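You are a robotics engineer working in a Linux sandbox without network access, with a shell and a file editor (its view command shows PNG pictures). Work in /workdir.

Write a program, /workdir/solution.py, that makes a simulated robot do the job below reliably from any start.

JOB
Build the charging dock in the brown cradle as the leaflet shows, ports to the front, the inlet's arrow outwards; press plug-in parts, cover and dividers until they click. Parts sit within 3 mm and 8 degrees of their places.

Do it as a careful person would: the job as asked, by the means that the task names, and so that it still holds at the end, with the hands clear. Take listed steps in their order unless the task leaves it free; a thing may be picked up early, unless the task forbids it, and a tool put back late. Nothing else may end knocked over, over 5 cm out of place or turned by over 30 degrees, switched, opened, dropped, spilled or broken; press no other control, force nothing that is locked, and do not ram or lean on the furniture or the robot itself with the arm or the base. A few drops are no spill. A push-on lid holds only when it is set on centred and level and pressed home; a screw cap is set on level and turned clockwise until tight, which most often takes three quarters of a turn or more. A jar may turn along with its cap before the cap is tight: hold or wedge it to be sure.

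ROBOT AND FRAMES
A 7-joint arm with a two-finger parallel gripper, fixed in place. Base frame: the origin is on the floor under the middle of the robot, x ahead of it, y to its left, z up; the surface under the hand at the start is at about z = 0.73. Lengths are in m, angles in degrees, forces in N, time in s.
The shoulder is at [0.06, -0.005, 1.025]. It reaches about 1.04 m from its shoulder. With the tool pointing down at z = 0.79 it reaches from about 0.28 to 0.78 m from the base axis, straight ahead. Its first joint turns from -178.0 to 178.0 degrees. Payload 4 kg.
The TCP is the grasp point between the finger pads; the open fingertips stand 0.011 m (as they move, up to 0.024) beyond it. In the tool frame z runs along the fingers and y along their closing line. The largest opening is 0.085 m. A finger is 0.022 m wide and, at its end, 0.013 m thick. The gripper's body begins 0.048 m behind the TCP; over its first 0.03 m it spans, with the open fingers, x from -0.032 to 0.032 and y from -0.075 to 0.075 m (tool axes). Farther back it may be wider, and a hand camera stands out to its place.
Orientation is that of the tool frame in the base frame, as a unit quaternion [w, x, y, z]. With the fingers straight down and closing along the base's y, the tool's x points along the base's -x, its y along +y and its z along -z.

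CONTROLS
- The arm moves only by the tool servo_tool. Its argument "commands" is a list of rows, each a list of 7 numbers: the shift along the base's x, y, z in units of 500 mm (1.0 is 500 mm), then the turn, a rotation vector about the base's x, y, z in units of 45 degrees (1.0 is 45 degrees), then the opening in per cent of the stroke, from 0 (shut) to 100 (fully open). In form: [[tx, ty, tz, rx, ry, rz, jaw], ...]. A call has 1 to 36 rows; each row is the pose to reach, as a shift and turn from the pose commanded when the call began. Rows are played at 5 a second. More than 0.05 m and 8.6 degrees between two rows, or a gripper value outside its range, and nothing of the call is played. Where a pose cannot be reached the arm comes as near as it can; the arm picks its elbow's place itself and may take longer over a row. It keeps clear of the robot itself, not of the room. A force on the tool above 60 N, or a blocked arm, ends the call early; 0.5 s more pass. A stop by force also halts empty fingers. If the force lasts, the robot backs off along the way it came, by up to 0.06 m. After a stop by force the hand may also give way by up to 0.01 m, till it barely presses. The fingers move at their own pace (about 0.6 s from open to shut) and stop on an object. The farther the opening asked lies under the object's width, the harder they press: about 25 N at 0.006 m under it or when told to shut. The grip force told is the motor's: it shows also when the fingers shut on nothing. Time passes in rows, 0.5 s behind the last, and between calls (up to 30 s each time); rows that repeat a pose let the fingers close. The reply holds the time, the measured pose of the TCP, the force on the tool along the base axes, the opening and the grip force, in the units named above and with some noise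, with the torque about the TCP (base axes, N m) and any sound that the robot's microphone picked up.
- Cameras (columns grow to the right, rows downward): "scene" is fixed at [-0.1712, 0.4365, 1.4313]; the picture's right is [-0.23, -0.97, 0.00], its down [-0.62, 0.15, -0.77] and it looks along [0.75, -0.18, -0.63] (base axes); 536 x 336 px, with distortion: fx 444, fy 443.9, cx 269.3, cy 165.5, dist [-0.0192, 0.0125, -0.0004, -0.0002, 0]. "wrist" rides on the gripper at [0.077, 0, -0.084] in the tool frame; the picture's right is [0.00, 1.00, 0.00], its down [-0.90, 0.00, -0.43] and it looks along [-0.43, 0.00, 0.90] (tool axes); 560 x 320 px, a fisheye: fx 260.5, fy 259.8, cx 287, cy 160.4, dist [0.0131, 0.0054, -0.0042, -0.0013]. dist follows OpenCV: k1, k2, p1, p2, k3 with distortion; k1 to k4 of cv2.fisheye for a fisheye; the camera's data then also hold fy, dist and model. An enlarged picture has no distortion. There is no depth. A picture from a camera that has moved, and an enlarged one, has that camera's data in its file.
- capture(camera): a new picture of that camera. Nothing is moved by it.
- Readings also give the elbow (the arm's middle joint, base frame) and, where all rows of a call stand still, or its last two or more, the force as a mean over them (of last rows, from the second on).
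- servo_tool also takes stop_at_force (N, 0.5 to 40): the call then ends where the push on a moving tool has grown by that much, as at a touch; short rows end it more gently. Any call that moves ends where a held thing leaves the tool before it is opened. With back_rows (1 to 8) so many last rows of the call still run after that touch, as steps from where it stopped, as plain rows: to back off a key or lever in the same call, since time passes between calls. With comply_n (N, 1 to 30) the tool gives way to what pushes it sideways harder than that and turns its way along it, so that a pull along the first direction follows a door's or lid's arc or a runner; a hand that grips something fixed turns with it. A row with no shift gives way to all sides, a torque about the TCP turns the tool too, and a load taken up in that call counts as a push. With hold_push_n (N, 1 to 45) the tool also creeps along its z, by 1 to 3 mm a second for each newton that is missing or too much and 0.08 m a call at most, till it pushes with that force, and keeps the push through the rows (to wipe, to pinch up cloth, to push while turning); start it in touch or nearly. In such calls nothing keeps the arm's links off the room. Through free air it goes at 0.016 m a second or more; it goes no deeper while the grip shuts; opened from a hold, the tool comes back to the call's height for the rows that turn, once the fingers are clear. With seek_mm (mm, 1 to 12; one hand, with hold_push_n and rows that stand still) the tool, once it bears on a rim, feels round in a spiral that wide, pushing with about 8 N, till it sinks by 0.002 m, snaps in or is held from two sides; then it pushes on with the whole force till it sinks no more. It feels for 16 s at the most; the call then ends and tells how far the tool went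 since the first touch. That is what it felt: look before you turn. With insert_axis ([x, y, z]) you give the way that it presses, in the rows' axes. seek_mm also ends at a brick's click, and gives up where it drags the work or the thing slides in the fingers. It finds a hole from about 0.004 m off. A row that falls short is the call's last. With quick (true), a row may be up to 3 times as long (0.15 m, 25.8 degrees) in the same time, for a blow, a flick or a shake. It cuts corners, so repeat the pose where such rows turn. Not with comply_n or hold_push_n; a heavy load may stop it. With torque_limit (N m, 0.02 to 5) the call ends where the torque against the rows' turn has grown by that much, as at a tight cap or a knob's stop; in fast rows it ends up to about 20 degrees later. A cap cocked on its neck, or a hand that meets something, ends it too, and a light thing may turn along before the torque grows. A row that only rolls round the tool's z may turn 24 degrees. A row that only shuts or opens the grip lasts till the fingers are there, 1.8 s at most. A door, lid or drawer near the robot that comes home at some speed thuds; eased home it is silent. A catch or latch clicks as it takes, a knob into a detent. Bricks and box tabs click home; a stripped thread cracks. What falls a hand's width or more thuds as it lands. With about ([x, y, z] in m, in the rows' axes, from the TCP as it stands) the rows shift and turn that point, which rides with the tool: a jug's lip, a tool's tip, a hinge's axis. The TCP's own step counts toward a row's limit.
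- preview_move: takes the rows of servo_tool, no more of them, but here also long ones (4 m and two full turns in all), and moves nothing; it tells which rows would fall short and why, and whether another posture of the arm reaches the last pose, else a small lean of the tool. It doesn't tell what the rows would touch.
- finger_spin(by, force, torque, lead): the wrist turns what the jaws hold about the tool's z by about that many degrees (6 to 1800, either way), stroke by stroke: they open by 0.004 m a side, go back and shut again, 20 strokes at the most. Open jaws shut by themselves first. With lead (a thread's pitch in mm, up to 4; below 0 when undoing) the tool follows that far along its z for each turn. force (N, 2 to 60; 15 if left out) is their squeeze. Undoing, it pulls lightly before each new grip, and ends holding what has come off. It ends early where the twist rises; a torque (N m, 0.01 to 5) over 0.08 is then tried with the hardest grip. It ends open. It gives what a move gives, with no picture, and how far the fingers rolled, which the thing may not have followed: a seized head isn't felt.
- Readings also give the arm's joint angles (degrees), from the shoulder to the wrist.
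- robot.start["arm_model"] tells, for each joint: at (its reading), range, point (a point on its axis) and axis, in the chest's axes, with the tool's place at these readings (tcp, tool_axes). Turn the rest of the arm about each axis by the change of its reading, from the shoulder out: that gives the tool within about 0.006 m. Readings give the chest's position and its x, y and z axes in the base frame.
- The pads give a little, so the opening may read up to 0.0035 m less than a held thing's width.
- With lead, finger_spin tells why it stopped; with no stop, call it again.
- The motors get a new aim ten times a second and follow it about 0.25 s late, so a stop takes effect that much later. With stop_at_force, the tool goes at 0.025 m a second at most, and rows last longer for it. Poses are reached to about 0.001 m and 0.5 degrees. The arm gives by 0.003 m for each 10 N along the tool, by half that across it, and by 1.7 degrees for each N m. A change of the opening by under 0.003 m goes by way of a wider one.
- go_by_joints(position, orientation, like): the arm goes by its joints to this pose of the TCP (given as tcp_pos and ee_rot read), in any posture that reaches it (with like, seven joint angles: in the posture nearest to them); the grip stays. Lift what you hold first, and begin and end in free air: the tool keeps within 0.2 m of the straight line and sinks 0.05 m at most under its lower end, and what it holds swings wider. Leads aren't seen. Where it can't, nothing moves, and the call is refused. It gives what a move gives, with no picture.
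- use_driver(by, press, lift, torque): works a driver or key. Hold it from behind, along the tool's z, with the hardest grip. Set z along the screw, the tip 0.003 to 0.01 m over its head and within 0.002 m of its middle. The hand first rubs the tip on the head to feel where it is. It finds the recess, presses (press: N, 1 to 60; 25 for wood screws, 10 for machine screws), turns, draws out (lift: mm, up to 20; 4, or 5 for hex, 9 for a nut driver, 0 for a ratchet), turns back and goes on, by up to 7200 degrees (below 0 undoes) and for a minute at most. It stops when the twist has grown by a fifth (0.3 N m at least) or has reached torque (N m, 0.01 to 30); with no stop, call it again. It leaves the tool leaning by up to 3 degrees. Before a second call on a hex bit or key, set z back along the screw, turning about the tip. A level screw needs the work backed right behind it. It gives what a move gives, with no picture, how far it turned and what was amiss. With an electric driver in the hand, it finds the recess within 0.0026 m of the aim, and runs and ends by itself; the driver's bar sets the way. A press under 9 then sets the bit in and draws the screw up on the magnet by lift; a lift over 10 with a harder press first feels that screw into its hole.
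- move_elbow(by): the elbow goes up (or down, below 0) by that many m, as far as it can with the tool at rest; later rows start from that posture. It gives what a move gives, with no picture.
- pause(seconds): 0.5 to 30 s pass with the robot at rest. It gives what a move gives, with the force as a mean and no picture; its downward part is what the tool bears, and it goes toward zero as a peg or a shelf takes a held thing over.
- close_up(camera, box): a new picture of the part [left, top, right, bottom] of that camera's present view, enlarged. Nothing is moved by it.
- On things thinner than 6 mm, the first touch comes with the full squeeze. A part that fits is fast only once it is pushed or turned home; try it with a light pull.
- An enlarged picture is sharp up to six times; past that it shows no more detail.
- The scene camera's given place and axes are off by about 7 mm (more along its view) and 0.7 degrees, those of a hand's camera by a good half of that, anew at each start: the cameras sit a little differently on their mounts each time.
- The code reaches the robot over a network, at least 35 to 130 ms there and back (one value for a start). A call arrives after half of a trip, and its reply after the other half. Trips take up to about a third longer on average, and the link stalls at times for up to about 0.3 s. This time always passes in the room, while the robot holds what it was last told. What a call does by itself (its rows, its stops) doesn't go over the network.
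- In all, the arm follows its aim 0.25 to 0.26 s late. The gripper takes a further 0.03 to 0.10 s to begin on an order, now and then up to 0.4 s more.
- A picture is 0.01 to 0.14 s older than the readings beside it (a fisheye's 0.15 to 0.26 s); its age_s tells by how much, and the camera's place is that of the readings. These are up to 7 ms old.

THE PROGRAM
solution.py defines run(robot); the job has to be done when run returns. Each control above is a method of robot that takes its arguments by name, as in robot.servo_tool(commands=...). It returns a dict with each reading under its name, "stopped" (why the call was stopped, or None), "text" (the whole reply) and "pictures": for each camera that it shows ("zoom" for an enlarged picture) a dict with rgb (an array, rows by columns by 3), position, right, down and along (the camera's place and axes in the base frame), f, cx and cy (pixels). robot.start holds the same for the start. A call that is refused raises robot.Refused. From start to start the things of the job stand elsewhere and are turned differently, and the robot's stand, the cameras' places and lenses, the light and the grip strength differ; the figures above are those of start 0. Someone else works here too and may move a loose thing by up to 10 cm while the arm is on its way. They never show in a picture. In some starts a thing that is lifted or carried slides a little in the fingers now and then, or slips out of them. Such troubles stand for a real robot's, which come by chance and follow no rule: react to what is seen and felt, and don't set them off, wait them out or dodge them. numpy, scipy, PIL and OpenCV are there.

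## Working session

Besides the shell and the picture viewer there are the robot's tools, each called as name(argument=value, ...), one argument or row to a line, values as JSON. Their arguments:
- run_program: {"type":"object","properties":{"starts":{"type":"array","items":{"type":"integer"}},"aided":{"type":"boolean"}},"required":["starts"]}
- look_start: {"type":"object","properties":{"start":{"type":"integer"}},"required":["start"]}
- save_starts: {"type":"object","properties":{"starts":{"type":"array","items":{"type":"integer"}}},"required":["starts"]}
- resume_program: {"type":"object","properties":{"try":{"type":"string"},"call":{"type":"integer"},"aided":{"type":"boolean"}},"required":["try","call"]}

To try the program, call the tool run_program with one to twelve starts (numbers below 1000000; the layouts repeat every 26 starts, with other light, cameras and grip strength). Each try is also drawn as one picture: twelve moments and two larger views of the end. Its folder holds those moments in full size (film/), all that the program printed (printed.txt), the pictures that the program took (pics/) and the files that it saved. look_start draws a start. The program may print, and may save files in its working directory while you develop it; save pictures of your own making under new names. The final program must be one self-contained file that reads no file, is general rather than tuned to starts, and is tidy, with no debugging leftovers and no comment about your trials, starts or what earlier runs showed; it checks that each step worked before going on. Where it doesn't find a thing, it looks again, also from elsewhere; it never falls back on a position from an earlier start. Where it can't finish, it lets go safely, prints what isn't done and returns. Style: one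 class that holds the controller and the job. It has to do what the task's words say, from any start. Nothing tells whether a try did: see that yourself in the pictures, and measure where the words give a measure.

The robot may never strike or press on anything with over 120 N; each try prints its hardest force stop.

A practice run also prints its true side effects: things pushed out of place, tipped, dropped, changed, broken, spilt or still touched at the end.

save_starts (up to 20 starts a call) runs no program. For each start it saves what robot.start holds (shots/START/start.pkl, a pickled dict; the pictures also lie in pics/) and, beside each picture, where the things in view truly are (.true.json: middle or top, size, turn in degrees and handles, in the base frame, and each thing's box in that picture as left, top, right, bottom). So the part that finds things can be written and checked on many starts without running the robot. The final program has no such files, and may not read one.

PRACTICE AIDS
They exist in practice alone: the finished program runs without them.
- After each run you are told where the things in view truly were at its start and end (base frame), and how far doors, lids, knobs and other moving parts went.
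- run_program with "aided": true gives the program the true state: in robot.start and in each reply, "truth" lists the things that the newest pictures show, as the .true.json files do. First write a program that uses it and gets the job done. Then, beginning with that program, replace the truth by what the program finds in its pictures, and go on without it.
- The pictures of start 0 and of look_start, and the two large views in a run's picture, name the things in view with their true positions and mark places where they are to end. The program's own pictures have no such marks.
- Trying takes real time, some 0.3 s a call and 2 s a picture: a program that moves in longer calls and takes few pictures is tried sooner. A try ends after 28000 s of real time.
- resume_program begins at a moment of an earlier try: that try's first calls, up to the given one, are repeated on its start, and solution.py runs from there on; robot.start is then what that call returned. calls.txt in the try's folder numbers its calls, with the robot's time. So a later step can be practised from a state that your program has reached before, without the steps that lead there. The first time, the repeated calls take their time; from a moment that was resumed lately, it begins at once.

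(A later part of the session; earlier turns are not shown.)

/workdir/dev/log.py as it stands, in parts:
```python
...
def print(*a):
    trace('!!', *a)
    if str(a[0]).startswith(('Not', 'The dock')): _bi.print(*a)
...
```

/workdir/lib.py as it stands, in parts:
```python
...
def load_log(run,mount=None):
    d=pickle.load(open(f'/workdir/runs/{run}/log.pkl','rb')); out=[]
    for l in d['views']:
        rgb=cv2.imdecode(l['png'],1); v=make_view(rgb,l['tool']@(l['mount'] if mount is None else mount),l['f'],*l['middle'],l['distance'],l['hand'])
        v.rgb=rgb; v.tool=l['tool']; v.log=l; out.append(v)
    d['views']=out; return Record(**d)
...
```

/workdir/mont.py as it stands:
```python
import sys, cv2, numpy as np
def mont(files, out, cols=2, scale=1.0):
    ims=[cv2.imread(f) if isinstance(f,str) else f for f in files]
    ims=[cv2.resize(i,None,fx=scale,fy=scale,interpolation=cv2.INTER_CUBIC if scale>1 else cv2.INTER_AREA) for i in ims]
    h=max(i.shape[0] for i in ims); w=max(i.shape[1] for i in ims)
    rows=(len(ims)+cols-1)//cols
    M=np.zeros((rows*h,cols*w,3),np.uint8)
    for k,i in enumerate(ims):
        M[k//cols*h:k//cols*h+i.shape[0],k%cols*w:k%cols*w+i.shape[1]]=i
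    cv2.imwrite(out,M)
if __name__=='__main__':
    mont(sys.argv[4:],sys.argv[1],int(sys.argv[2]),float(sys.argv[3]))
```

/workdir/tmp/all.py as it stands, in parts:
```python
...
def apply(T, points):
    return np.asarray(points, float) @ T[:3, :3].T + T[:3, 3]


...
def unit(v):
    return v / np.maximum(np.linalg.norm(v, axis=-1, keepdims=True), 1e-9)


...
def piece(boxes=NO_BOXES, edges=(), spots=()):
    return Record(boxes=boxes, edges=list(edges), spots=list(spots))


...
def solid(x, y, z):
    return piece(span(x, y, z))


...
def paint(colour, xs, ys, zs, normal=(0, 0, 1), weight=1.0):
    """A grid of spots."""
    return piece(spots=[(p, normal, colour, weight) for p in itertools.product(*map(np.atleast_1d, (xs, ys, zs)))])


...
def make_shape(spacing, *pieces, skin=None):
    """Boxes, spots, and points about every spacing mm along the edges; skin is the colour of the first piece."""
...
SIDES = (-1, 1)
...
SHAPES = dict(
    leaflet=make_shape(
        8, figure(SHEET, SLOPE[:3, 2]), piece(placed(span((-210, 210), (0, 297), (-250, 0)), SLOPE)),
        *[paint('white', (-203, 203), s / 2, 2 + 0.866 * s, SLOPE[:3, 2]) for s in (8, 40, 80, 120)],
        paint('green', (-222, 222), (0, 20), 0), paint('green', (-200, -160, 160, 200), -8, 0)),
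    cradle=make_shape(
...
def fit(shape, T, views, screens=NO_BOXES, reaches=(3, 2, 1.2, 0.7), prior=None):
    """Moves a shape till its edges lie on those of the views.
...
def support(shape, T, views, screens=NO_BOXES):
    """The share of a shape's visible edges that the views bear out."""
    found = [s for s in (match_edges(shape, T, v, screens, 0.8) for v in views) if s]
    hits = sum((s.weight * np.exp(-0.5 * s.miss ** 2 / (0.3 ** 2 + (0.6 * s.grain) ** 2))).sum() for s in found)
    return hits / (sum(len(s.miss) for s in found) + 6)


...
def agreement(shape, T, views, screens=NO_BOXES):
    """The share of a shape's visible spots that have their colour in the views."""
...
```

```bash
cd /workdir && cat src/70_handle.py; cat dev/log.py; cat lib.py show.py calls.py mkresume.py
```

```text
    # ------------------------------------------------------------ handling

    def confirm(self, thing, views):
        """Looks at a thing from over it, sharpens its pose and returns whether it is still there."""
        shape, screens = thing.shape, self.obstacles(thing)[1:]
        self.settle()
        view = self.snap(apply(thing.pose, shape.middle), 60 + shape.size.max())
        score, T = best_fit(shape, [thing.pose], [view], screens, (1, 1, 0.5, 1, 1, 3))
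        trace('hover', thing.kind, 'verdict %.2f' % score, 'change', differ(thing.pose, T, at=shape.middle), 'view', view.number)
        if score < 0.45 or np.linalg.norm(apply(T, shape.middle) - apply(thing.pose, shape.middle)) > 2:
            return False
        T = fit(shape, thing.pose, views + [view], screens, (1.2, 0.7))
        if angle_between(T, levelled(shape, T)) < 2.5:
            T = fit(shape, levelled(shape, T), views + [view], screens, (0.7,), (levelled(shape, T), np.eye(3), (2, 2, 2, 0.1, 0.1, 3)))
        thing.pose = T
        return True

    def let_go(self, opening):
        """Opens the fingers and draws them away."""
        self.set_opening(opening)
        self.held = None
        self.move(drawn_back(self.aim), 40)
        self.rise(18)

    def pick(self, thing, move, views):
        """Grips a thing as planned and lifts it."""
        opening = move.width + 2 * move.margins[0]
        self.set_opening(opening)
        self.travel(hovering(thing.pose @ move.grip), [thing.pose @ move.grip])
        if not self.confirm(thing, views):
            raise Trouble(f'the {thing.kind} has moved')
        goal = thing.pose @ move.grip
        self.move(drawn_back(goal), 50)
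        self.feel(goal, 5, 20)
        if np.linalg.norm(self.tool[:3, 3] - goal[:3, 3]) > 2:
            self.let_go(opening)
            raise Trouble(f'the fingers met something at the {thing.kind}')
        self.set_opening(0)
        self.settle()
        trace('gripped', thing.kind, 'width %.1f for %.1f' % (self.width, move.width), 'off', differ(goal, self.tool))
        least = thing.shape.size.min() if move.rough else move.width
        if not least - min(3, least / 2) < self.width < move.width + 1.5:
            self.let_go(opening)
            raise Trouble(f'the fingers did not close well on the {thing.kind}')
        thing.in_hand = shifted(inverse(move.grip), (inverse(self.tool) @ goal)[:3, 3] * (1, 0, 1))
        self.held, thing.width = thing, self.width
        if not self.rise(18, 25, stop_at_force=12) and self.holds():
            self.let_go(opening)
            raise Trouble(f'the {thing.kind} is stuck')
        self.rise(27)

    def holds(self):
        """Whether the held thing is still between the fingers; notes where it is, or where it fell."""
        thing = self.held
        thing.pose = self.tool @ thing.in_hand
        if self.width > 0.5 * min(thing.width, thing.shape.size.min()):
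            return True
        print(f'The {thing.kind} has slipped out.')
        self.held, thing.pose = None, shifted(thing.pose, (0, 0, self.bench[2, 3] + 10 - apply(thing.pose, thing.shape.middle)[2]))
        return False

    def check_hold(self, view):
        """Brings the held thing's pose in the hand up to date."""
        thing = self.held
        T = view.tool @ thing.in_hand
        U = fit(thing.shape, T, [view], NO_BOXES, (2, 1.2, 0.7), (T, view.tool[:3, :3], (0.5, 0.2, 0.5, 0.5, 2, 0.5)))
        trace('hold', thing.kind, '%.2f -> %.2f' % (support(thing.shape, T, [view]), support(thing.shape, U, [view])),
              differ(T, U, view.tool, thing.shape.middle), 'view', view.number, 'true', true_slide(thing.kind, T, view.tool))
        view.items = [(thing.kind, T)]

    def refit(self, host, view):
        """Brings the pose of a thing that takes a part up to date."""
        screens = np.vstack([self.obstacles(host)[1:], placed(self.held.shape.boxes, view.tool @ self.held.in_hand)])
        play = 4 if host.kind == 'tray' else 1.5
        T = fit(host.shape, host.pose, [view], screens, (play, play / 2, 0.7, 0.7), (host.pose, np.eye(3), (play / 2, play / 2, 0.02, 0.01, 0.01, 0.4)))
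        trace('refit', host.kind, differ(host.pose, T), '%.2f' % support(host.shape, T, [view], screens))
        host.pose = T
        view.items.append((host.kind, T))

    def insert(self, goal, seat):
        """Lowers the held thing into its seat, feeling for the way in; returns whether it is home."""
        snaps = self.snaps

        def height():
            return self.tool[2, 3] - goal[2, 3]

        def home():
            return self.snaps > snaps if seat.clicks else height() < seat.depth / 2

        def press(force):
            if self.feel(shifted(self.aim, (0, 0, -height() - 4 - 0.35 * force)), force, 8):
                self.move(shifted(self.aim, (0, 0, self.tool[2, 3] - self.aim[2, 3])), 20)

        if self.feel(shifted(goal, (0, 0, seat.depth + 4)), 4, 25):
            press(4)
        if not home() and seat.depth - 1.5 < height() < seat.depth + 5 and self.holds():
            self.play(np.zeros(3), np.zeros(3), [0] * 3, hold_push_n=8, seek_mm=3, insert_axis=[0, 0, -1])
        for force in (10, 16, 24) if seat.clicks else (7,):
            if not home() and height() < seat.depth - 0.5 and self.held and self.holds():
                press(force)
        if not home() and height() < seat.depth + 5 and self.held and self.holds():
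            self.play(np.zeros(3), np.zeros(3), [0] * 3, hold_push_n=16 if seat.clicks else 8, seek_mm=4, insert_axis=[0, 0, -1])
        if home() and not seat.clicks and height() > 1.5:
            press(6)
        return home()

    def put(self, thing, move):
        """Sets the held thing down at its planned place, presses it home if it clicks there, and lets go."""
        place, seat = move.place, move.place.seat
        for attempt in range(3):
            goal = place.pose @ inverse(thing.in_hand)
            above = shifted(goal, (0, 0, 28 + (seat.depth if seat else 6)))
            if attempt:
                self.rise(above[2, 3] - self.aim[2, 3], 25)
            else:
                self.travel(above, [goal])
            self.settle()
            if not self.held or not self.holds():
                raise Trouble(f'the {thing.kind} is no longer in the hand')
            if not seat:
                self.goal = goal
                if self.feel(shifted(goal, (0, 0, 8)), 3, 25):
                    self.feel(shifted(goal, (0, 0, -10)), 3, 10)
                break
            view = self.snap(apply(thing.pose, thing.shape.middle) - (0, 0, 15), 130)
            self.check_hold(view)
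            self.refit(place.host, view)
            place.pose = place.host.pose @ place.local
            goal = self.goal = place.pose @ inverse(thing.in_hand)
            self.move(shifted(goal, (0, 0, seat.depth + 20)), 40)
            if self.insert(goal, seat):
                break
        else:
            self.goal = None
            self.rise(40, 25)
            raise Trouble(f'the {thing.kind} would not go into the {seat.host}')
        thing.pose, self.goal = self.tool @ thing.in_hand, None
        trace('put', thing.kind, differ(place.pose, thing.pose))
        self.let_go(max(thing.width, move.width) + 2 * move.margins[1])
        thing.pose = place.pose

    def is_seated(self, thing):
        """Looks from over a thing whether it sits where it should."""
        shape, screens = thing.shape, self.obstacles(thing)[1:]
        self.settle()
        view = self.snap(apply(thing.pose, shape.middle), 60 + shape.size.max())
        T = fit(shape, thing.pose, [view], screens, (2, 1.2, 0.7), (thing.pose, np.eye(3), (1, 1, 0.05, 0.1, 0.1, 1.5)))
        trace('after', thing.kind, differ(thing.pose, T), '%.2f %.2f' % (support(shape, T, [view], screens), verdict(shape, T, [view], screens)), 'view', view.number)
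        view.items = [(thing.kind, T)]
        if thing.kind in LARGE:
            thing.pose = T
        return True

    def shift(self, thing, move, views):
        """Carries out a move; after a trouble with it, the same grip is shunned."""
        trace('plan', thing.kind, '>', move.place.seat and move.place.seat.host, 'rough' * move.rough, 'cost %.1f' % move.cost, 'w %.1f' % move.width, 'margins', np.array(move.margins),
              'tilts %.0f %.0f' % tuple(180 - tilt_of(T @ move.grip) for T in (thing.pose, move.place.pose)))
        thing.failed.append(move.grip)
        self.pick(thing, move, views)
        self.put(thing, move)
        thing.failed.pop()

    def put_aside(self):
        """Sets down whatever is still in the hand."""
        self.settle()
        if self.held and self.holds():
            thing = self.held
            grip = Record(tools=inverse(thing.in_hand)[None], widths=np.array([thing.width]), weakness=np.zeros(1), own=NO_BOXES, rough=False)
            move = self.plan(thing, [], grip)
            grip.rough = True
            move = move or self.plan(thing, [], grip)
            if move is None:
                raise Trouble(f'there is no place to put the {thing.kind} down')
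            self.put(thing, move)

    # ------------------------------------------------------------ the job

    def next_move(self, thing, goals):
        """A move towards the goals, or else one that brings the thing out to where it can be gripped well."""
        move = self.plan(thing, goals, grips_of(thing.kind))
        if (move is None or move.cost > 6 * REGRIP) and thing.kind not in LARGE:
            move = self.plan(thing, [], grabs_of(thing.shape, thing.pose)) or move
        return move

    def make_room(self, thing):
        """Puts aside the nearest loose neighbour of a thing that cannot be gripped."""
        boxes = placed(thing.shape.boxes, thing.pose)
        others = [(gap(boxes, placed(t.shape.boxes, t.pose), 80), t) for t in self.loose() if t is not thing and t.pose is not None]
        for distance, other in sorted(others, key=lambda found: found[0])[:3]:
            if distance < 80:
                views = self.locate(other)
                move = self.next_move(other, [])
                if move:
                    return self.shift(other, move, views)
        raise Trouble(f'there is no way to grip the {thing.kind}')

    def bring(self, thing, step=None):
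        """Brings a thing to a step's seat, regripping it on the way if need be; without a step, puts it aside."""
        for _ in range(6):
            views = self.locate(thing)
            move = self.next_move(thing, self.places_for([step], thing.kind, thing.kind in EITHER_WAY) if step else [])
            if move is None:
                self.make_room(thing)
                continue
            self.shift(thing, move, views)
            if step is None or move.place.seat is step:
                return
        raise Trouble(f'the {thing.kind} could not be brought to its place')

    def fit_part(self, step):
        """Does one step of the leaflet."""
        self.put_aside()
        shape = SHAPES[step.kind]
        room = placed(box(shape.middle + (0, 0, 20), shape.size + (10, 10, 40)), self.one(step.host).pose @ step.pose)
        for thing in self.loose():
            if thing.kind != step.kind and thing.pose is not None and gap(placed(thing.shape.boxes, thing.pose), room) < 0:
                self.bring(thing)

        def trouble_with(thing):
            if thing.pose is None:
                return np.inf
            boxes = placed(thing.shape.boxes, thing.pose)
            return len(thing.failed) + tilt_of(thing.pose) / 90 - gap(boxes, self.obstacles(thing, self.one('tray'))[1:]) / 25 - 9 * (gap(boxes, room, 40) < 40)

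        thing = min(self.loose(step.kind), key=trouble_with)
        self.bring(thing, step)
        if not self.is_seated(thing):
            raise Trouble(f'the {thing.kind} does not sit in its place')
        thing.seat = step

    def persist(self, task, *arguments, tries):
        """Does a task, anew after each trouble; returns whether it was done."""
        for _ in range(tries):
            try:
                task(*arguments)
                return True
            except (Trouble, self.robot.Refused) as trouble:
                print('Trouble:', trouble)
        return False

    def retire(self):
        """Lets go and takes the hand away from the work."""
        self.put_aside()
        self.travel(self.home)

    def build(self):
        to_do = list(STEPS)
        if self.persist(self.find_workplace, tries=3):
            while to_do and self.persist(self.fit_part, to_do[0], tries=9):
                to_do.pop(0)
            self.persist(self.retire, tries=2)
        print('Not fitted: ' + ', '.join(step.kind for step in to_do) if to_do else 'The dock is built.')


def run(robot):
    DockBuilder(robot).build()


import pickle, time, re as _re, traceback as _tb, builtins as _bi
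np.set_printoptions(suppress=True, linewidth=200, precision=2)
_LOG, _VIEWS, _T0, _B, _STATES = [], [], time.time(), [], {}
_TRACE = open('trace.txt', 'w')
_NAMES = {'dock case':'case','main board':'board','mains inlet':'inlet','insulating wall':'wall','small fan':'fan','fuse carrier':'fuse','heat sink':'sink','blue port module':'blue','orange port module':'orange','dock cover':'cover','teal divider':'divider'}
def trace(*a):
    _bi.print('%4.0f' % (_B[0].reply['t'] if _B else 0), *a, file=_TRACE, flush=True)
def print(*a):
    trace('!!', *a)
    if str(a[0]).startswith(('Not', 'The dock')): _bi.print(*a)
def differ(A, B, frame=None, at=(0, 0, 0)):
    R = (A if frame is None else frame)[:3, :3]
    d = R.T @ (apply(B, at) - apply(A, at)); r = R.T @ rotation_vector(B[:3, :3] @ A[:3, :3].T)
    return '(%.1f %.1f %.1f | %.1f %.1f %.1f)' % (*d, *r)
def true_slide(kind, T, tool):
    c = apply(T, SHAPES[kind].middle)
    xs = [x for x in _WRAP.truth or () if _NAMES[x['name']] == kind]
    if not xs: return None
    x = min(xs, key=lambda x: np.linalg.norm(np.array(x['centre']) * 1000 - c)); e = tool[:3, :3].T @ (np.array(x['centre']) * 1000 - c)
    return '%s tilt %d%s' % (e.round(1), x['tilt'], ' SLID' if np.linalg.norm(e) > 1.8 or abs(x['tilt'] - tilt_of(T)) > 3.5 else '')
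_snap = DockBuilder.snap
_make_view = make_view
def make_view(rgb, *a, **k):
    v = _make_view(rgb, *a, **k); v.rgb = rgb; v.hand = a[5] if len(a) > 5 else NO_BOXES
    return v
def _flush():
    if _VIEWS: _LOG[-1]['items'] = getattr(_VIEWS.pop(), 'items', None)
def _snap2(self, point, size):
    _flush()
    v = _snap(self, point, size)
    _LOG.append(dict(png=cv2.imencode('.jpg', v.rgb, [cv2.IMWRITE_JPEG_QUALITY, 97, cv2.IMWRITE_JPEG_SAMPLING_FACTOR, cv2.IMWRITE_JPEG_SAMPLING_FACTOR_444])[1], tool=v.tool, mount=self.mount, f=v.f, middle=v.middle, distance=v.distance, hand=v.hand,
                     width=self.width, point=point, size=size, joints=self.joints, t=self.reply['t'], truth=_WRAP.truth, call=_WRAP.n, state=_state(self),
                     things=[(t.kind, t.pose, bool(t.seat)) for t in self.things], held=self.held and (self.held.kind, self.held.in_hand)))
    v.number = len(_LOG) - 1; _VIEWS.append(v)
    return v
DockBuilder.snap = _snap2
_fit_part = DockBuilder.fit_part
def _fit_part2(self, step):
    n = [step is s for s in STEPS].index(True)
    trace('=== step', n, step.kind, 'call', _WRAP.n, 'real %.0f' % (time.time() - _T0))
    _STATES[_WRAP.n] = _state(self)
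    return _fit_part(self, step)
DockBuilder.fit_part = _fit_part2
def _save(**k):
    _flush()
    pickle.dump(dict(views=_LOG, states=_STATES, **k), open('log.pkl', 'wb'))
class _Wrap:
    """Counts calls and writes those in contact to the trace."""
    def __init__(s, robot): s.r = robot; s.start = robot.start; s.Refused = robot.Refused; s.n = 0; s.truth = None; s.texts = open('texts.txt', 'w')
    def __getattr__(s, name):
        def call(**k):
            r = getattr(s.r, name)(**k)
            s.n += 1
            s.truth = r.get('truth', s.truth)
            _bi.print('#%d' % s.n, name, {a: (len(b), np.round(np.multiply(b[-1], (500, 500, 500, 45, 45, 45, .85)), 1).tolist()) if a == 'commands' else b for a, b in k.items() if a not in ('box',)}, '\n', r.get('text'), file=s.texts, flush=True)
            goal = getattr(_B[0], 'goal', None) if _B else None
            heard = _re.findall('heard: (.*)', r.get('text', ''))
            if 'tcp_pos' in r and name != 'close_up' and (r.get('stopped') or heard or 'short' in r['text'] or 'seek_mm' in k):
                d = goal is not None and (1000 * np.array(r['tcp_pos']) - goal[:3, 3]).round(1)
                why = (r.get('stopped') or '').split(': ', 1)[-1]
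                trace('  #%d' % s.n, name[:5], *['%s%s' % (a[:4], b) for a, b in k.items() if a in ('stop_at_force', 'hold_push_n', 'seek_mm')], 'at', d, 'F %.0f' % np.linalg.norm(r['ft_force']), 'w %.1f' % (1000 * r['width']), 'touch' if 'as much as' in why else why[:70], *heard, 'SHORT' * ('short' in r['text']))
            return r
        return call
def _state(b):
    return pickle.dumps({k: v for k, v in dict(vars(b), held=b.held and [t is b.held for t in b.things].index(True), things=[dict(vars(t), shape=None, seat=t.seat and 1 + [t.seat is s for s in STEPS].index(True)) for t in b.things]).items() if k not in ('robot', 'reply', 'lens')})
def _begin(robot):
    global _WRAP
    _WRAP = _Wrap(robot)
    if 'wrist' not in robot.start.get('pictures', {}):
        _WRAP.start = dict(_START, **{k: v for k, v in robot.start.items() if k != 'pictures'}, pictures=robot.capture(camera='wrist')['pictures'])
    b = DockBuilder(_WRAP); _B.append(b)
    if 'STATE' in globals():
        import base64
        d = pickle.loads(base64.b64decode(STATE)); keep = {k: getattr(b, k) for k in ('tool', 'aim', 'joints', 'width')}
        blank = vars(b.things[0]); vars(b).update(d); vars(b).update(keep)
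        b.things = [Record(**{**blank, **t, 'shape': SHAPES[t['kind']], 'seat': t['seat'] and STEPS[t['seat'] - 1]}) for t in d['things']]
        b.held = None if d['held'] is None else b.things[d['held']]
    return b
def run(robot):
    b = _begin(robot)
    try:
        if 'STATE' in globals():
            b.find_workplace = lambda: None
            _fit = b.fit_part
            b.fit_part = lambda step: None if any(t.seat is step for t in b.things) else _fit(step)
        b.build()
    except Exception:
        trace(_tb.format_exc()); _bi.print(_tb.format_exc()[-300:])
    trace('end real %.0f' % (time.time() - _T0))
    _save()
_START = {'arm_model': {'point': [[0.06, 0.0, -0.1284], [0.0598, -0.0054, 0.0], [0.1688, -0.0162, 0.1797], [0.2749, -0.0156, 0.3615], [0.4333, 0.1108, 0.3122], [0.5153, 0.1725, 0.2862], [0.5152, 0.1727, 0.1187]], 'range': [[-175.0, 175.0], [-126.0, 126.0], [-175.0, 175.0], [2.0, 145.0], [-175.0, 175.0], [-117.0, 117.0], [-175.0, 175.0]]}, 'chest position': [0.0001, 0.0002, 1.0247]}
import pickle,json,glob,time,sys,os
open('/workdir/tmp/all.py','w').write(''.join(open(_f).read() for _f in sorted(glob.glob('/workdir/src/*.py'))))
exec(compile(open('/workdir/tmp/all.py').read(),'/workdir/tmp/all.py','exec'))
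def trace(*a): print(*a)
def differ(A, B, frame=None, at=(0, 0, 0)):
    R = (A if frame is None else frame)[:3, :3]
    d = R.T @ (apply(B, at) - apply(A, at)); r = R.T @ rotation_vector(B[:3, :3] @ A[:3, :3].T)
    return '(%.1f %.1f %.1f | %.1f %.1f %.1f)' % (*d, *r)
from mont import mont
np.set_printoptions(suppress=True,linewidth=170,precision=2)
def true_cradle(s):
    w=[x for x in json.load(open(f'/workdir/shots/{s%26}/pics/000_scene.true.json'))['things'] if x['name']=='insulating wall'][0]
    return flat(w['centre'][0]*1000,w['centre'][1]*1000,730,w['yaw'])@flat(204.35,100.9)
def load_log(run,mount=None):
    d=pickle.load(open(f'/workdir/runs/{run}/log.pkl','rb')); out=[]
    for l in d['views']:
        rgb=cv2.imdecode(l['png'],1); v=make_view(rgb,l['tool']@(l['mount'] if mount is None else mount),l['f'],*l['middle'],l['distance'],l['hand'])
        v.rgb=rgb; v.tool=l['tool']; v.log=l; out.append(v)
    d['views']=out; return Record(**d)
def draw(v,items=(),text=None,mask=False):
    im=v.rgb[:,:,::-1].copy()
    if mask: im[v.covered>0,2]=150
    for sh,T in items:
        for p in outline(sh,T,v).pixels: cv2.circle(im,tuple(int(round(c*16)) for c in p),14,(0,255,255),-1,cv2.LINE_AA,4)
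    if text: cv2.putText(im,str(text),(4,18),0,0.6,(255,0,255),2)
    return im

def restore(state,s=0):
    st=pickle.load(open(f'/workdir/shots/{s}/start.pkl','rb')); b=DockBuilder(Record(start=st)); d=pickle.loads(state)
    vars(b).update(d); b.things=[Record(**dict(t,shape=SHAPES[t['kind']],seat=t['seat'] and STEPS[t['seat']-1])) for t in d['things']]
    b.held=None if d['held'] is None else b.things[d['held']]
    return b
from lib import *
def show(run,nums,out='tmp/a.png',cols=4,scale=0.6,mask=False,known=False):
    d=load_log(run); ims=[]
    for n in nums:
        v=d.views[n]; items=[(SHAPES[k],T) for k,T in v.log.get('items') or []]
        if known or not items: items=[(SHAPES[k],T) for k,T,s in v.log['things'] if T is not None and k!='leaflet' and np.linalg.norm(apply(T,SHAPES[k].middle)-v.log['point'])<25]
        ims.append(cv2.resize(draw(v,items,n,mask),(512,512)))
    mont(ims,out,cols,scale)
if __name__=='__main__':
    show(sys.argv[1],[int(a) for a in sys.argv[2].split(',')],cols=int(sys.argv[3]) if len(sys.argv)>3 else 4,scale=float(sys.argv[4]) if len(sys.argv)>4 else 0.6)
import sys,re,numpy as np
def parse(run):
    out=[]
    for blk in re.split(r'^#',open(f'/workdir/runs/{run}/texts.txt').read(),flags=re.M)[1:]:
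        head=blk.split('\n')[0]; n,name,args=head.split(' ',2); d=dict(n=int(n),name=name,args=eval(args.replace('np.float64','')),text=blk)
        for k in('t','tcp_pos','ft_force','width','moment','mean force'):
            m=re.search(r'^ ?%s: (.*)$'%k,blk,re.M)
            if m: d[k]=np.array(eval(m.group(1)))
        out.append(d)
    return out
if __name__=='__main__':
    np.set_printoptions(suppress=True,precision=1,linewidth=200)
    C=parse(sys.argv[1]); a,b=map(int,sys.argv[2:4]); last=None
    for c in C:
        if 'tcp_pos' not in c: continue
        if a<=c['n']<=b:
            A=dict(c['args']); cm=A.pop('commands',None)
            print(c['n'],c['name'][:6],cm and (cm[0],cm[1][:3],cm[1][6]),list(A.values()),'moved',1000*(c['tcp_pos']-last),'F',c['ft_force'],'w%.1f'%(1000*c['width']),' '.join(l[:28] for l in c['text'].split('\n') if l.startswith(('stop','heard'))))
        last=c['tcp_pos']
import pickle,base64,sys
d=pickle.load(open(f'/workdir/runs/{sys.argv[1]}/log.pkl','rb')); n=int(sys.argv[2])
st=d['states'].get(n) or [v for v in d['views'] if v['call']<=n][-1]['state']
open('/workdir/dev/state.py','w').write('\nSTATE = %r\n'%base64.b64encode(st))
```

```bash
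cd /workdir && cat runs/014_start0/trace.txt | grep -n "step 14" | head -2; awk '/step 13/{f=1} f' runs/014_start0/trace.txt | head -60; ls runs/014_start0 runs/014_start0/film
```

```text
199:1216 === step 14 divider call 613 real 2049
203:1304 === step 14 divider call 665 real 2182
1154 === step 13 cover call 582 real 1961
1163 inspect cover 0.92 lead 0.11
1163 plan cover > case  cost 1.2 w 58.0 margins [6. 6.] tilts 0 0
1183 hover cover verdict 0.88 change (0.5 -0.1 -0.5 | -0.1 0.1 -0.1) view 98
1190 gripped cover width 58.1 for 58.0 off (-0.3 0.3 -0.2 | 0.2 0.2 -0.1)
1206 hold cover 0.67 -> 0.86 (-0.4 0.1 0.6 | -0.0 -0.2 0.2) view 99 true [-0.5  0.3  0.4] tilt 0
1206 refit case (0.0 0.0 0.0 | 0.0 0.0 0.0) 0.00
1209   #608 servo stop4 at [ 0.1 -0.4  1. ] F 2 w 58.1 touch snap 
1211 put cover (0.3 -0.3 1.0 | -0.2 0.0 0.1)
1216 after cover (0.8 0.0 0.0 | 0.0 -0.0 -0.1) 0.93 0.88 view 100
1216 === step 14 divider call 613 real 2049
1230 inspect divider 0.28
1230 !! The divider is not where it was; looking round.
1304 !! Trouble: the divider was not found
1304 === step 14 divider call 665 real 2182
1327 inspect divider 0.51 lead -0.02
1333 inspect divider 0.41
1333 !! The divider is not where it was; looking round.
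1352 found near divider 0.21 [539. 335. 752.]
1410 found divider 0.28 [503. 356. 757.]
1410 !! Trouble: the divider was not found
1410 === step 14 divider call 720 real 2328
1432 inspect divider 0.26
1432 !! The divider is not where it was; looking round.
1454 found near divider 0.34 [536. 323. 757.]
1510 found divider 0.53 [576. 266. 766.]
1510 found divider 0.45 [501. 337. 763.]
1510 found divider 0.34 [467. 413. 761.]
1510 !! Trouble: the divider was not found
1510 === step 14 divider call 772 real 2476
1537 inspect divider 0.76 lead -0.02
1537 plan divider > cover  cost 1.3 w 5.0 margins [6. 6.] tilts 1 0
1546 hover divider verdict 0.00 change (-0.0 -0.2 0.0 | -0.1 1.2 0.7) view 155
1546 !! Trouble: the divider has moved
1546 === step 14 divider call 783 real 2518
1557 inspect divider 0.55 lead -0.02
1563 inspect divider 0.52 lead -0.02
1576 inspect divider 0.65 lead -0.02
1576 plan divider > cover  cost 1.3 w 5.0 margins [6. 6.] tilts 0 0
1585 hover divider verdict 0.00 change (0.0 -0.1 -0.0 | -0.1 0.5 0.1) view 160
1585 !! Trouble: the divider has moved
1585 === step 14 divider call 802 real 2568
1601 inspect divider 0.42
1601 !! The divider is not where it was; looking round.
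1628 found near divider 0.33 [473. 394. 756.]
1683 found divider 0.29 [528. 340. 754.]
1683 found divider 0.23 [607. 261. 757.]
1683 !! Trouble: the divider was not found
1683 === step 14 divider call 857 real 2706
1706 inspect divider 0.17
1706 !! The divider is not where it was; looking round.
1728 found near divider 0.35 [499. 357. 764.]
1786 found divider 0.61 [503. 326. 762.]
1786 found divider 0.33 [540. 300. 761.]
1786 found divider 0.28 [477. 394. 758.]
1786 found divider 0.27 [571. 290. 761.]
1786 !! Trouble: the divider was not found
1786 === step 14 divider call 909 real 2855
1820 inspect divider 0.32
1820 !! The divider is not where it was; looking round.
runs/014_start0:
calls.txt
film
film.png
log.pkl
pics
printed.txt
solution.py
texts.txt
trace.txt

runs/014_start0/film:
00_0s.png
01_57s.png
02_130s.png
03_214s.png
04_307s.png
05_481s.png
06_668s.png
07_994s.png
08_1169s.png
09_1441s.png
10_1693s.png
11_1986s.png
```

View /workdir/start0/pics/000_scene.png

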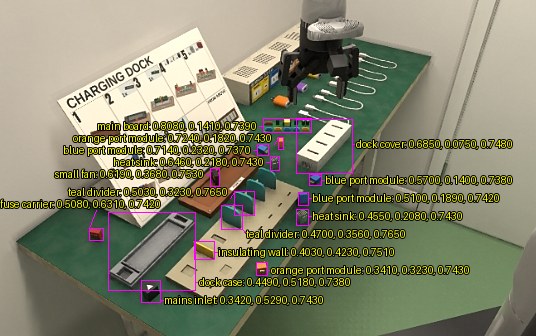

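```bash
cd /workdir && python3 show.py 014_start0 101,102,153,154,155,158,159,160 4 0.7
```

```text
(no output)
```

View /workdir/tmp/a.png

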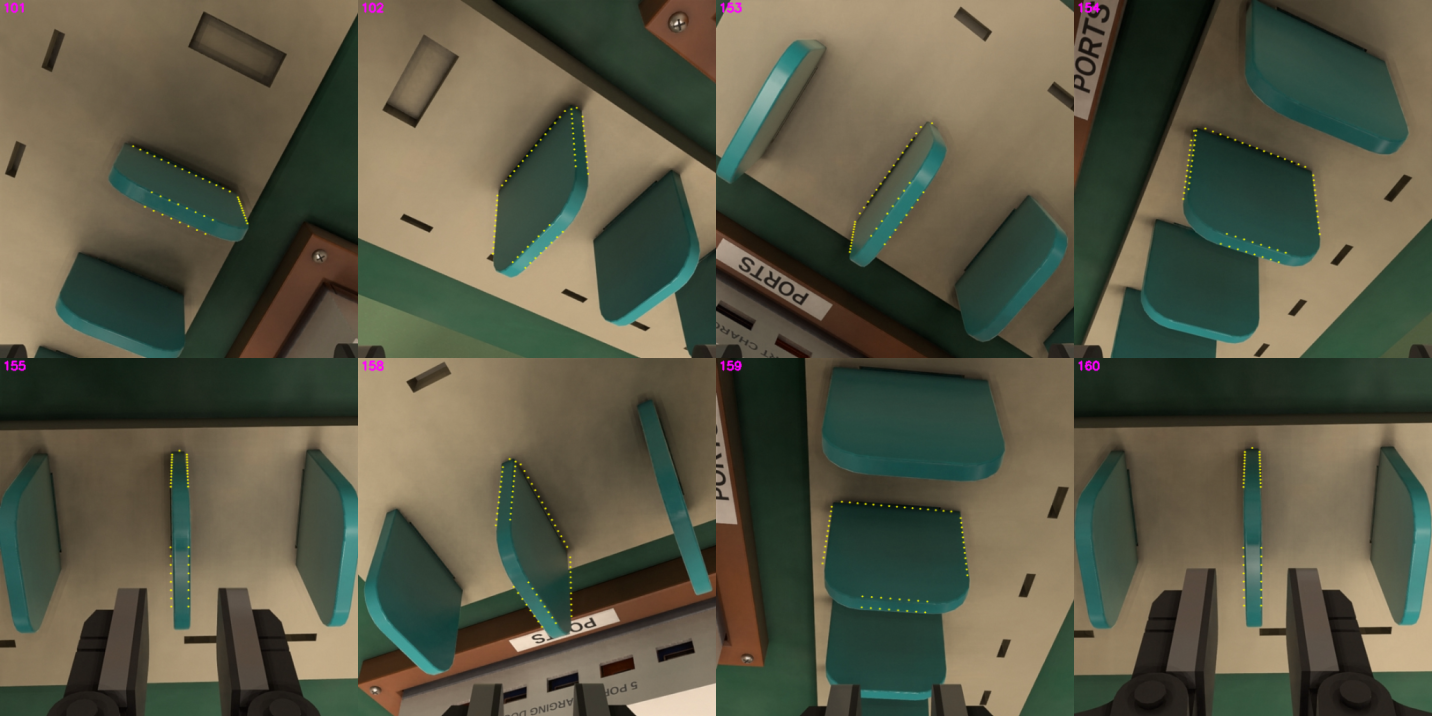

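```bash
cd /workdir && cat > t22.py <<'E'
from lib import *
def divider_shape(r,top=53.5,half=23):
    arc=[(half-r+r*np.cos(a),top-r+r*np.sin(a)) for a in np.radians([0,22.5,45,67.5,90])]
    line=[(half,6)]+arc+[(-y,z) for y,z in arc[::-1]]+[(-half,6)]
    edges,spots=[],[]
    for (a,b),s in itertools.product(zip(line,line[1:]+line[:1]),SIDES):
        out=unit(np.array([0,b[1]-a[1],a[0]-b[0]]))
        edges.append((np.array([2.5*s,*a]),np.array([2.5*s,*b]),np.array([s,0.,0]),out,0.0))
        if min(a[1],b[1])>30: spots.append(((0,*np.mean([a,b],0)),out,'teal',1.0))
    return make_shape(3,piece(edges=edges,spots=spots),solid((-2.5,2.5),(-half,half),(6,top-r)),solid((-2.5,2.5),(r-half,half-r),(6,top)),solid((-2.5,2.5),(-15,15),(0,6)),
       *[paint('beige',2.5*s,(-14,0,14),(20,32,44),(s,0,0),-0.3) for s in SIDES])
for run,pairs in (('014_start0',[(101,102),(153,154),(158,159,160)]),):
  d=load_log(run)
  for p in pairs:
    vs=[d.views[n] for n in p]; v=vs[-1]
    T=[T for k,T,s in v.log['things'] if T is not None and k=='divider' and np.linalg.norm(apply(T,SHAPES[k].middle)-v.log['point'])<25][0]
    for r in (10,12,13,14,15):
      out=[]
      for top in (53,53.5,54,54.5):
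        sh=divider_shape(r,top); U=fit(sh,T,vs,prior=(T,np.eye(3),(1,1,0.2,1,1,2)))
        out.append('%.2f/%.2f'%(support(sh,U,vs),agreement(sh,U,vs)))
      print(p,r,out)
E
python3 t22.py
```

```text
(101, 102) 10 ['0.70/0.94', '0.70/0.93', '0.69/0.91', '0.66/0.88']
(101, 102) 12 ['0.74/0.95', '0.73/0.95', '0.72/0.95', '0.71/0.95']
(101, 102) 13 ['0.71/0.95', '0.73/0.95', '0.72/0.95', '0.70/0.96']
(101, 102) 14 ['0.68/0.96', '0.69/0.96', '0.70/0.96', '0.70/0.97']
(101, 102) 15 ['0.68/0.96', '0.67/0.95', '0.68/0.96', '0.69/0.96']
(153, 154) 10 ['0.72/0.96', '0.75/0.94', '0.76/0.94', '0.75/0.90']
(153, 154) 12 ['0.74/0.94', '0.77/0.95', '0.80/0.95', '0.81/0.95']
(153, 154) 13 ['0.72/0.94', '0.77/0.95', '0.79/0.95', '0.79/0.95']
(153, 154) 14 ['0.70/0.94', '0.72/0.95', '0.74/0.96', '0.75/0.96']
(153, 154) 15 ['0.67/0.94', '0.70/0.95', '0.71/0.95', '0.70/0.96']
(158, 159, 160) 10 ['0.78/0.86', '0.78/0.85', '0.78/0.86', '0.77/0.86']
(158, 159, 160) 12 ['0.78/0.96', '0.79/0.97', '0.79/0.97', '0.79/0.96']
(158, 159, 160) 13 ['0.74/0.96', '0.76/0.97', '0.77/0.97', '0.76/0.97']
(158, 159, 160) 14 ['0.71/0.96', '0.72/0.97', '0.72/0.97', '0.74/0.97']
(158, 159, 160) 15 ['0.68/0.96', '0.68/0.97', '0.67/0.97', '0.69/0.97']
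```

```bash
cd /workdir && for s in 0 2 3 5; do tail -1 runs/014_start$s/trace.txt; ls -l --time-style=full-iso runs/014_start$s/solution.py runs/014_start$s/film.png | awk '{print $7,$9}'; done; cat runs/014_start5/trace.txt | awk '/step 7/{f=1} f' | head -70
```

```text
1986 end real 3095
00:00:00.000000000 runs/014_start0/film.png
11:30:40.966948678 runs/014_start0/solution.py
2004 end real 4032
00:00:00.000000000 runs/014_start2/film.png
11:30:44.384777040 runs/014_start2/solution.py
1621 end real 2576
00:00:00.000000000 runs/014_start3/film.png
11:30:40.787816401 runs/014_start3/solution.py
 814 end real 1423
00:00:00.000000000 runs/014_start5/film.png
11:30:40.968114905 runs/014_start5/solution.py
 526 === step 7 fuse call 274 real 941
 540 inspect fuse 0.92 lead 0.00
 540 plan fuse > board  cost 1.4 w 11.0 margins [6. 6.] tilts 0 0
 551 hover fuse verdict 0.89 change (0.3 0.3 0.1 | 0.0 0.2 0.3) view 55
 557 gripped fuse width 11.3 for 11.0 off (0.3 -0.7 0.4 | -0.4 0.1 0.1)
 565 hold fuse 0.47 -> 0.65 (0.1 -0.0 0.1 | 0.0 1.9 -0.0) view 56 true [ 0.  -0.4 -0.2] tilt 1
 565 refit board (0.1 -0.3 0.0 | -0.0 -0.0 -0.4) 0.76
 568   #299 servo stop4 at [-0.6  0.1  4. ] F 1 w 10.8 touch 
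 570   #300 servo stop10 at [ 0.4  0.1 -0.7] F 1 w 10.8 touch snap 
 573 put fuse (0.2 0.3 -0.7 | -0.1 -0.0 0.2)
 578 after fuse (0.1 0.9 -0.0 | -0.0 0.0 0.9) 0.76 0.84 view 57
 578 === step 8 blue call 305 real 1028
 597 inspect blue 0.85 lead 0.15
 597 plan blue > None  cost 25.0 w 20.0 margins [1.7 6. ] tilts 15 15
 628 hover blue verdict 0.91 change (-0.0 0.0 0.3 | 0.2 0.9 -0.1) view 60
 634 gripped blue width 20.0 for 20.0 off (-0.7 -0.2 -0.2 | -0.4 -0.1 -0.1)
 639 !! The arm refused a way: it found no way there; nothing moved
 639 !! The arm refused a way: it found no way there; nothing moved
 647   #332 servo stop3 at [ 0.2 -0.1 -0.2] F 1 w 20.0 touch 
 649 put blue (-0.2 -0.2 0.1 | -0.1 -0.1 -0.2)
 670 inspect blue 0.92 lead 0.19
 670 plan blue > tray  cost 13.9 w 18.0 margins [6. 6.] tilts 14 75
 682 hover blue verdict 0.93 change (0.1 0.2 0.0 | 0.2 0.0 -0.1) view 63
 688 gripped blue width 18.1 for 18.0 off (-0.5 -0.4 0.4 | -0.0 0.1 0.0)
 694 !! The arm refused a way: it found no way there; nothing moved
 698 !! The arm refused a way: it found no way there; nothing moved
 698 !! The arm refused a way: it found no way there; nothing moved
 698 !! Trouble: there is no clear way for the arm
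 698 === step 8 blue call 354 real 1222
 717 hold blue 0.20 -> 0.73 (0.3 -0.0 0.6 | 0.0 0.5 -0.1) view 64 true [-0.4 -0.3  1.5] tilt 1
 717 refit tray (-0.1 0.3 0.0 | 0.0 0.0 0.1) 0.78
 720   #362 servo stop4 at [ 0.5 -0.8  0.9] F 0 w 18.1 touch 
 722 put blue (-0.9 0.3 0.9 | 0.1 -0.2 -0.1)
 729 !! The arm refused a way: it found no way there; nothing moved
 729 !! Looking from elsewhere: there is no clear way for the arm
 729 !! The arm refused a way: it found no way there; nothing moved
 729 !! Looking from elsewhere: there is no clear way for the arm
 729 !! The arm refused a way: it found no way there; nothing moved
 729 !! Looking from elsewhere: there is no clear way for the arm
 729 !! Trouble: there is no place to look from
 729 === step 8 blue call 365 real 1289
 739 !! The arm refused a way: it found no way there; nothing moved
 739 !! Looking from elsewhere: there is no clear way for the arm
 739 !! The arm refused a way: it found no way there; nothing moved
 739 !! Looking from elsewhere: there is no clear way for the arm
 739 !! The arm refused a way: it found no way there; nothing moved
 739 !! Looking from elsewhere: there is no clear way for the arm
 739 !! Trouble: there is no place to look from
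 739 === step 8 blue call 366 real 1300
 745 !! The arm refused a way: it found no way there; nothing moved
 745 !! Looking from elsewhere: there is no clear way for the arm
 745 !! The arm refused a way: it found no way there; nothing moved
 745 !! Looking from elsewhere: there is no clear way for the arm
 745 !! The arm refused a way: it found no way there; nothing moved
 745 !! Looking from elsewhere: there is no clear way for the arm
 745 !! Trouble: there is no place to look from
 745 === step 8 blue call 367 real 1315
 754 !! The arm refused a way: it found no way there; nothing moved
 754 !! Looking from elsewhere: there is no clear way for the arm
 754 !! The arm refused a way: it found no way there; nothing moved
 754 !! Looking from elsewhere: there is no clear way for the arm
 754 !! The arm refused a way: it found no way there; nothing moved
 754 !! Looking from elsewhere: there is no clear way for the arm
 754 !! Trouble: there is no place to look from
 754 === step 8 blue call 368 real 1333
 763 !! The arm refused a way: it found no way there; nothing moved
 763 !! Looking from elsewhere: there is no clear way for the arm
 763 !! The arm refused a way: it found no way there; nothing moved
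 763 !! Looking from elsewhere: there is no clear way for the arm
 763 !! The arm refused a way: it found no way there; nothing moved
```

```bash
cd /workdir && grep -n "refused" runs/014_start*/trace.txt | head -20; sed -n 1,60p runs/014_start5/trace.txt
```

```text
runs/014_start0/trace.txt:138: 830 !! The arm refused a way: it found no way there; nothing moved
runs/014_start2/trace.txt:59: 537 !! The arm refused a way: it found no way there; nothing moved
runs/014_start2/trace.txt:60: 537 !! The arm refused a way: it found no way there; nothing moved
runs/014_start2/trace.txt:61: 537 !! The arm refused a way: it found no way there; nothing moved
runs/014_start2/trace.txt:211:1587 !! The arm refused a way: it found no way there; nothing moved
runs/014_start2/trace.txt:212:1590 !! The arm refused a way: it found no way there; nothing moved
runs/014_start3/trace.txt:159: 992 !! The arm refused a way: it found no way there; nothing moved
runs/014_start3/trace.txt:186:1167 !! The arm refused a way: it found no way there; nothing moved
runs/014_start3/trace.txt:187:1167 !! The arm refused a way: it found no way there; nothing moved
runs/014_start5/trace.txt:114: 639 !! The arm refused a way: it found no way there; nothing moved
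runs/014_start5/trace.txt:115: 639 !! The arm refused a way: it found no way there; nothing moved
runs/014_start5/trace.txt:122: 694 !! The arm refused a way: it found no way there; nothing moved
runs/014_start5/trace.txt:123: 698 !! The arm refused a way: it found no way there; nothing moved
runs/014_start5/trace.txt:124: 698 !! The arm refused a way: it found no way there; nothing moved
runs/014_start5/trace.txt:131: 729 !! The arm refused a way: it found no way there; nothing moved
runs/014_start5/trace.txt:133: 729 !! The arm refused a way: it found no way there; nothing moved
runs/014_start5/trace.txt:135: 729 !! The arm refused a way: it found no way there; nothing moved
runs/014_start5/trace.txt:139: 739 !! The arm refused a way: it found no way there; nothing moved
runs/014_start5/trace.txt:141: 739 !! The arm refused a way: it found no way there; nothing moved
runs/014_start5/trace.txt:143: 739 !! The arm refused a way: it found no way there; nothing moved
  58 calibrated (-3.0 2.1 -1.5 | 0.2 -0.1 -0.1) 0.54
  58 calibrated (-5.5 1.4 -1.5 | -0.1 0.1 -0.2) 0.79
  58 found cover 0.91 [474. 162. 748.]
  58 found case 0.88 [310. 588. 738.]
  58 found board 0.84 [609. 209. 739.]
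  58 found blue 0.84 [310. 301. 738.]
  58 found blue 0.84 [409. 464. 746.]
  58 found blue 0.83 [361. 261. 738.]
  58 found orange 0.89 [249. 354. 743.]
  58 found orange 0.86 [622. 316. 744.]
  58 found fuse 0.85 [164. 426. 742.]
  58 found inlet 0.77 [291. 531. 743.]
  58 found fan 0.89 [507. 247. 745.]
  58 found sink 0.89 [208. 382. 744.]
  58 found sink 0.71 [339. 641. 744.]
  58 === step 0 case call 40 real 272
  98 inspect blue 0.85 lead 0.14
  98 plan blue > None  cost 12.2 w 18.0 margins [6. 6.] tilts 0 0
 109 hover blue verdict 0.82 change (0.0 -0.0 0.3 | -1.0 -0.2 -0.2) view 15
 115 gripped blue width 18.0 for 18.0 off (-0.4 -0.0 0.7 | -0.1 0.3 0.0)
 120   #60 go_by at False F 1 w 0.2 the held thing left the tool; the commanded pose is now the measured o 
 126 !! Trouble: the arm was stopped on its way: the held thing left the tool; the commanded pose is now the measured one
 126 === step 0 case call 61 real 335
 126 !! The blue has slipped out.
 134 inspect case 0.88 lead 0.13
 134 plan case > cradle  cost 3.1 w 53.4 margins [3. 6.] tilts 0 0
 151 hover case verdict 0.85 change (-0.6 0.1 -0.3 | -0.2 -0.1 -0.0) view 18
 157 gripped case width 53.0 for 53.4 off (0.3 -0.2 -0.5 | 0.1 0.1 0.1)
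 163 hold case 0.69 -> 0.88 (0.4 0.2 -0.1 | -0.1 -0.1 -0.1) view 19 true [ 0.4  0.1 -0.5] tilt 0
 163 refit cradle (-0.0 -0.0 0.0 | 0.0 0.0 0.0) 0.81
 166   #84 servo stop4 at [-0.2 -0.1 -0.8] F 2 w 53.0 touch 
 169 put case (-0.1 -0.3 -0.8 | -0.0 0.1 -0.2)
 174 after case (-0.3 -0.1 -0.0 | -0.0 -0.0 -0.2) 0.76 0.73 view 20
 174 === step 1 board call 89 real 385
 184 inspect board 0.92 lead 0.83
 184 plan board > case  cost 4.1 w 20.5 margins [6. 3.] tilts 0 0
 194 hover board verdict 0.87 change (-0.2 -0.1 0.0 | 0.1 -0.0 0.0) view 23
 200 gripped board width 19.9 for 20.5 off (0.4 0.4 -0.4 | -0.1 0.2 0.3)
 206 hold board 0.78 -> 0.83 (0.5 0.2 -1.0 | -0.3 0.0 -0.1) view 24 true [ 0.3 -0.4 -0.4] tilt 0
 206 refit case (-0.0 0.4 0.0 | 0.0 -0.0 0.0) 0.68
 210   #112 servo stop4 at [ 0.5  0.2 -0.2] F 1 w 19.9 touch 
 213 put board (0.1 0.4 -0.2 | -0.0 0.1 0.1)
 218 after board (-0.1 0.6 0.0 | 0.0 0.0 0.1) 0.70 0.82 view 25
 218 === step 2 fan call 117 real 432
 229 inspect fan 0.82 lead 0.00
 229 plan fan > case  cost 1.8 w 10.0 margins [6. 6.] tilts 1 0
 245 hover fan verdict 0.72 change (0.4 -0.3 -0.2 | -0.2 -0.2 -0.0) view 28
 250 gripped fan width 10.3 for 10.0 off (0.2 0.3 -0.3 | 0.0 0.3 0.2)
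 256 hold fan 0.54 -> 0.69 (-0.4 0.0 0.1 | 0.3 1.2 -0.0) view 29 true [-0.8  0.3  0.1] tilt 1
 256 refit case (0.1 0.5 -0.0 | 0.0 0.0 0.2) 0.78
 259   #140 servo stop4 at [ 0.2 -0.  11.6] F 1 w 10.3 touch 
 261   #141 servo stop7 at [ 0.1  0.2 -0.1] F 2 w 10.3 touch 
 264 put fan (0.2 0.5 -0.1 | 0.3 -0.4 0.2)
 270 after fan (0.5 -0.5 0.0 | 0.0 0.0 -0.5) 0.74 0.42 view 30
 270 === step 3 wall call 146 real 503
 282 inspect wall 0.92 lead -0.03
 282 plan wall > case  cost 1.4 w 3.0 margins [6. 6.] tilts 0 0
 296 hover wall verdict 0.89 change (0.0 -0.1 0.1 | -0.2 -0.5 0.0) view 33
 302 gripped wall width 2.5 for 3.0 off (-0.8 0.2 0.1 | 0.4 0.1 -0.3)
 307 hold wall 0.60 -> 0.71 (-0.5 0.1 -0.2 | -0.4 -0.5 -0.2) view 34 true [-0.4 -0.7  0.1] tilt 0
```

```bash
cd /workdir && grep -n -i "refus\|no way" runs/014_start5/calls.txt | head -8; sed -n 325,335p runs/014_start5/calls.txt | cut -c1-400; grep -A22 "^#32[89] \|^#36[34] " runs/014_start5/texts.txt | cut -c1-330 | grep -v "^chest\|^moment\|^ft_\|^gripper"
```

```text
325 635.3 s servo_tool
326 636.7 s servo_tool
327 638.8 s go_by_joints
328 641.6 s go_by_joints
329 643.9 s go_by_joints
330 644.9 s pause
331 646.9 s servo_tool
332 648.7 s servo_tool
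333 649.6 s servo_tool
334 651.2 s servo_tool
335 652.4 s servo_tool
#328 go_by_joints {'position': [0.4130887211538861, 0.27124764155088876, 0.8612769471657437], 'orientation': [-0.14458559356396747, 0.5740603119428322, 0.7986048944027548, 0.10853564862209232], 'like': [43.04568789518047, 33.182976485343765, 28.43182327098703, 108.39000335707618, 132.23946598767972, -52.429760812610915, -56.4515
 t: 641.6
tcp_pos: [0.4133, 0.2708, 0.8609]
ee_rot: [-0.145, 0.573, 0.8, 0.11]
width: 0.02
joint angles: [43.7, 32.5, 29.5, 109.2, 132.1, -52.7, -55.8]
elbow: [0.2302, 0.1542, 1.379]
#329 go_by_joints {'position': [0.560842925578554, 0.22157869984385775, 0.7971868387540884], 'orientation': [-0.1205904774487394, 0.3794095225512605, 0.9159756150367536, 0.04995021125231476], 'like': [24.291375790360945, 52.56595297068753, 15.063646541974066, 75.28000671415236, 152.27893197535946, -64.15952162522183, -44.5031860
 t: 643.9
tcp_pos: [0.5607, 0.221, 0.7968]
ee_rot: [-0.12, 0.38, 0.916, 0.051]
width: 0.02
joint angles: [25.9, 52.3, 18.3, 76.0, 149.7, -64.8, -42.6]
elbow: [0.3626, 0.1398, 1.2804]
#330 pause {'seconds': 0.5} 
 t: 644.9
tcp_pos: [0.5605, 0.2214, 0.7973]
ee_rot: [-0.119, 0.38, 0.916, 0.05]
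mean force: [0.27, -0.05, 0.25]
width: 0.02
joint angles: [26.0, 52.3, 18.3, 76.1, 149.7, -64.8, -42.6]
elbow: [0.3647, 0.1398, 1.2832]
--
#363 servo_tool {'commands': (1, [0.0, 0.0, 0.0, 0.0, 0.0, 0.0, 30.1])} 
 t: 722.9
tcp_pos: [0.1735, 0.4724, 0.767]
ee_rot: [-0.234, 0.733, 0.303, 0.561]
mean force: [0.18, -0.1, 0.24]
width: 0.0301
joint angles: [110.5, 74.8, 0.3, 129.2, -61.4, -85.6, -22.1]
elbow: [-0.076, 0.383, 1.1351]
joints allow a turn about the tool's z of: [170.0, -320.0]
#364 servo_tool {'commands': (5, [-19.1, -19.2, 7.2, 0.0, 0.0, 0.0, 30.1])} 
 t: 728.2
tcp_pos: [0.1527, 0.4545, 0.7745]
ee_rot: [-0.235, 0.733, 0.304, 0.561]
width: 0.0301
joint angles: [163.6, 99.8, 57.2, 132.6, -30.1, -20.7, -84.6]
elbow: [-0.3347, 0.1255, 0.949]
joints allow a turn about the tool's z of: [0.0, 0.0]
#365 servo_tool {'commands': (3, [0.0, 0.0, 18.0, 0.0, 0.0, 0.0, 30.1])} 
 t: 729.4
tcp_pos: [0.1536, 0.4547, 0.7925]
ee_rot: [-0.234, 0.733, 0.303, 0.561]
width: 0.0301
joint angles: [162.8, 97.2, 58.9, 134.4, -27.4, -21.9, -84.4]
elbow: [-0.3364, 0.1321, 0.9676]
```

```bash
cd /workdir && ls runs/014_start5/film; python3 -c "
import cv2
im=cv2.imread('runs/014_start5/film.png'); print(im.shape)"
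```

```text
00_0s.png
01_24s.png
02_53s.png
03_120s.png
04_158s.png
05_201s.png
06_255s.png
07_320s.png
08_416s.png
09_547s.png
10_686s.png
11_814s.png
(1000, 1280, 3)
```

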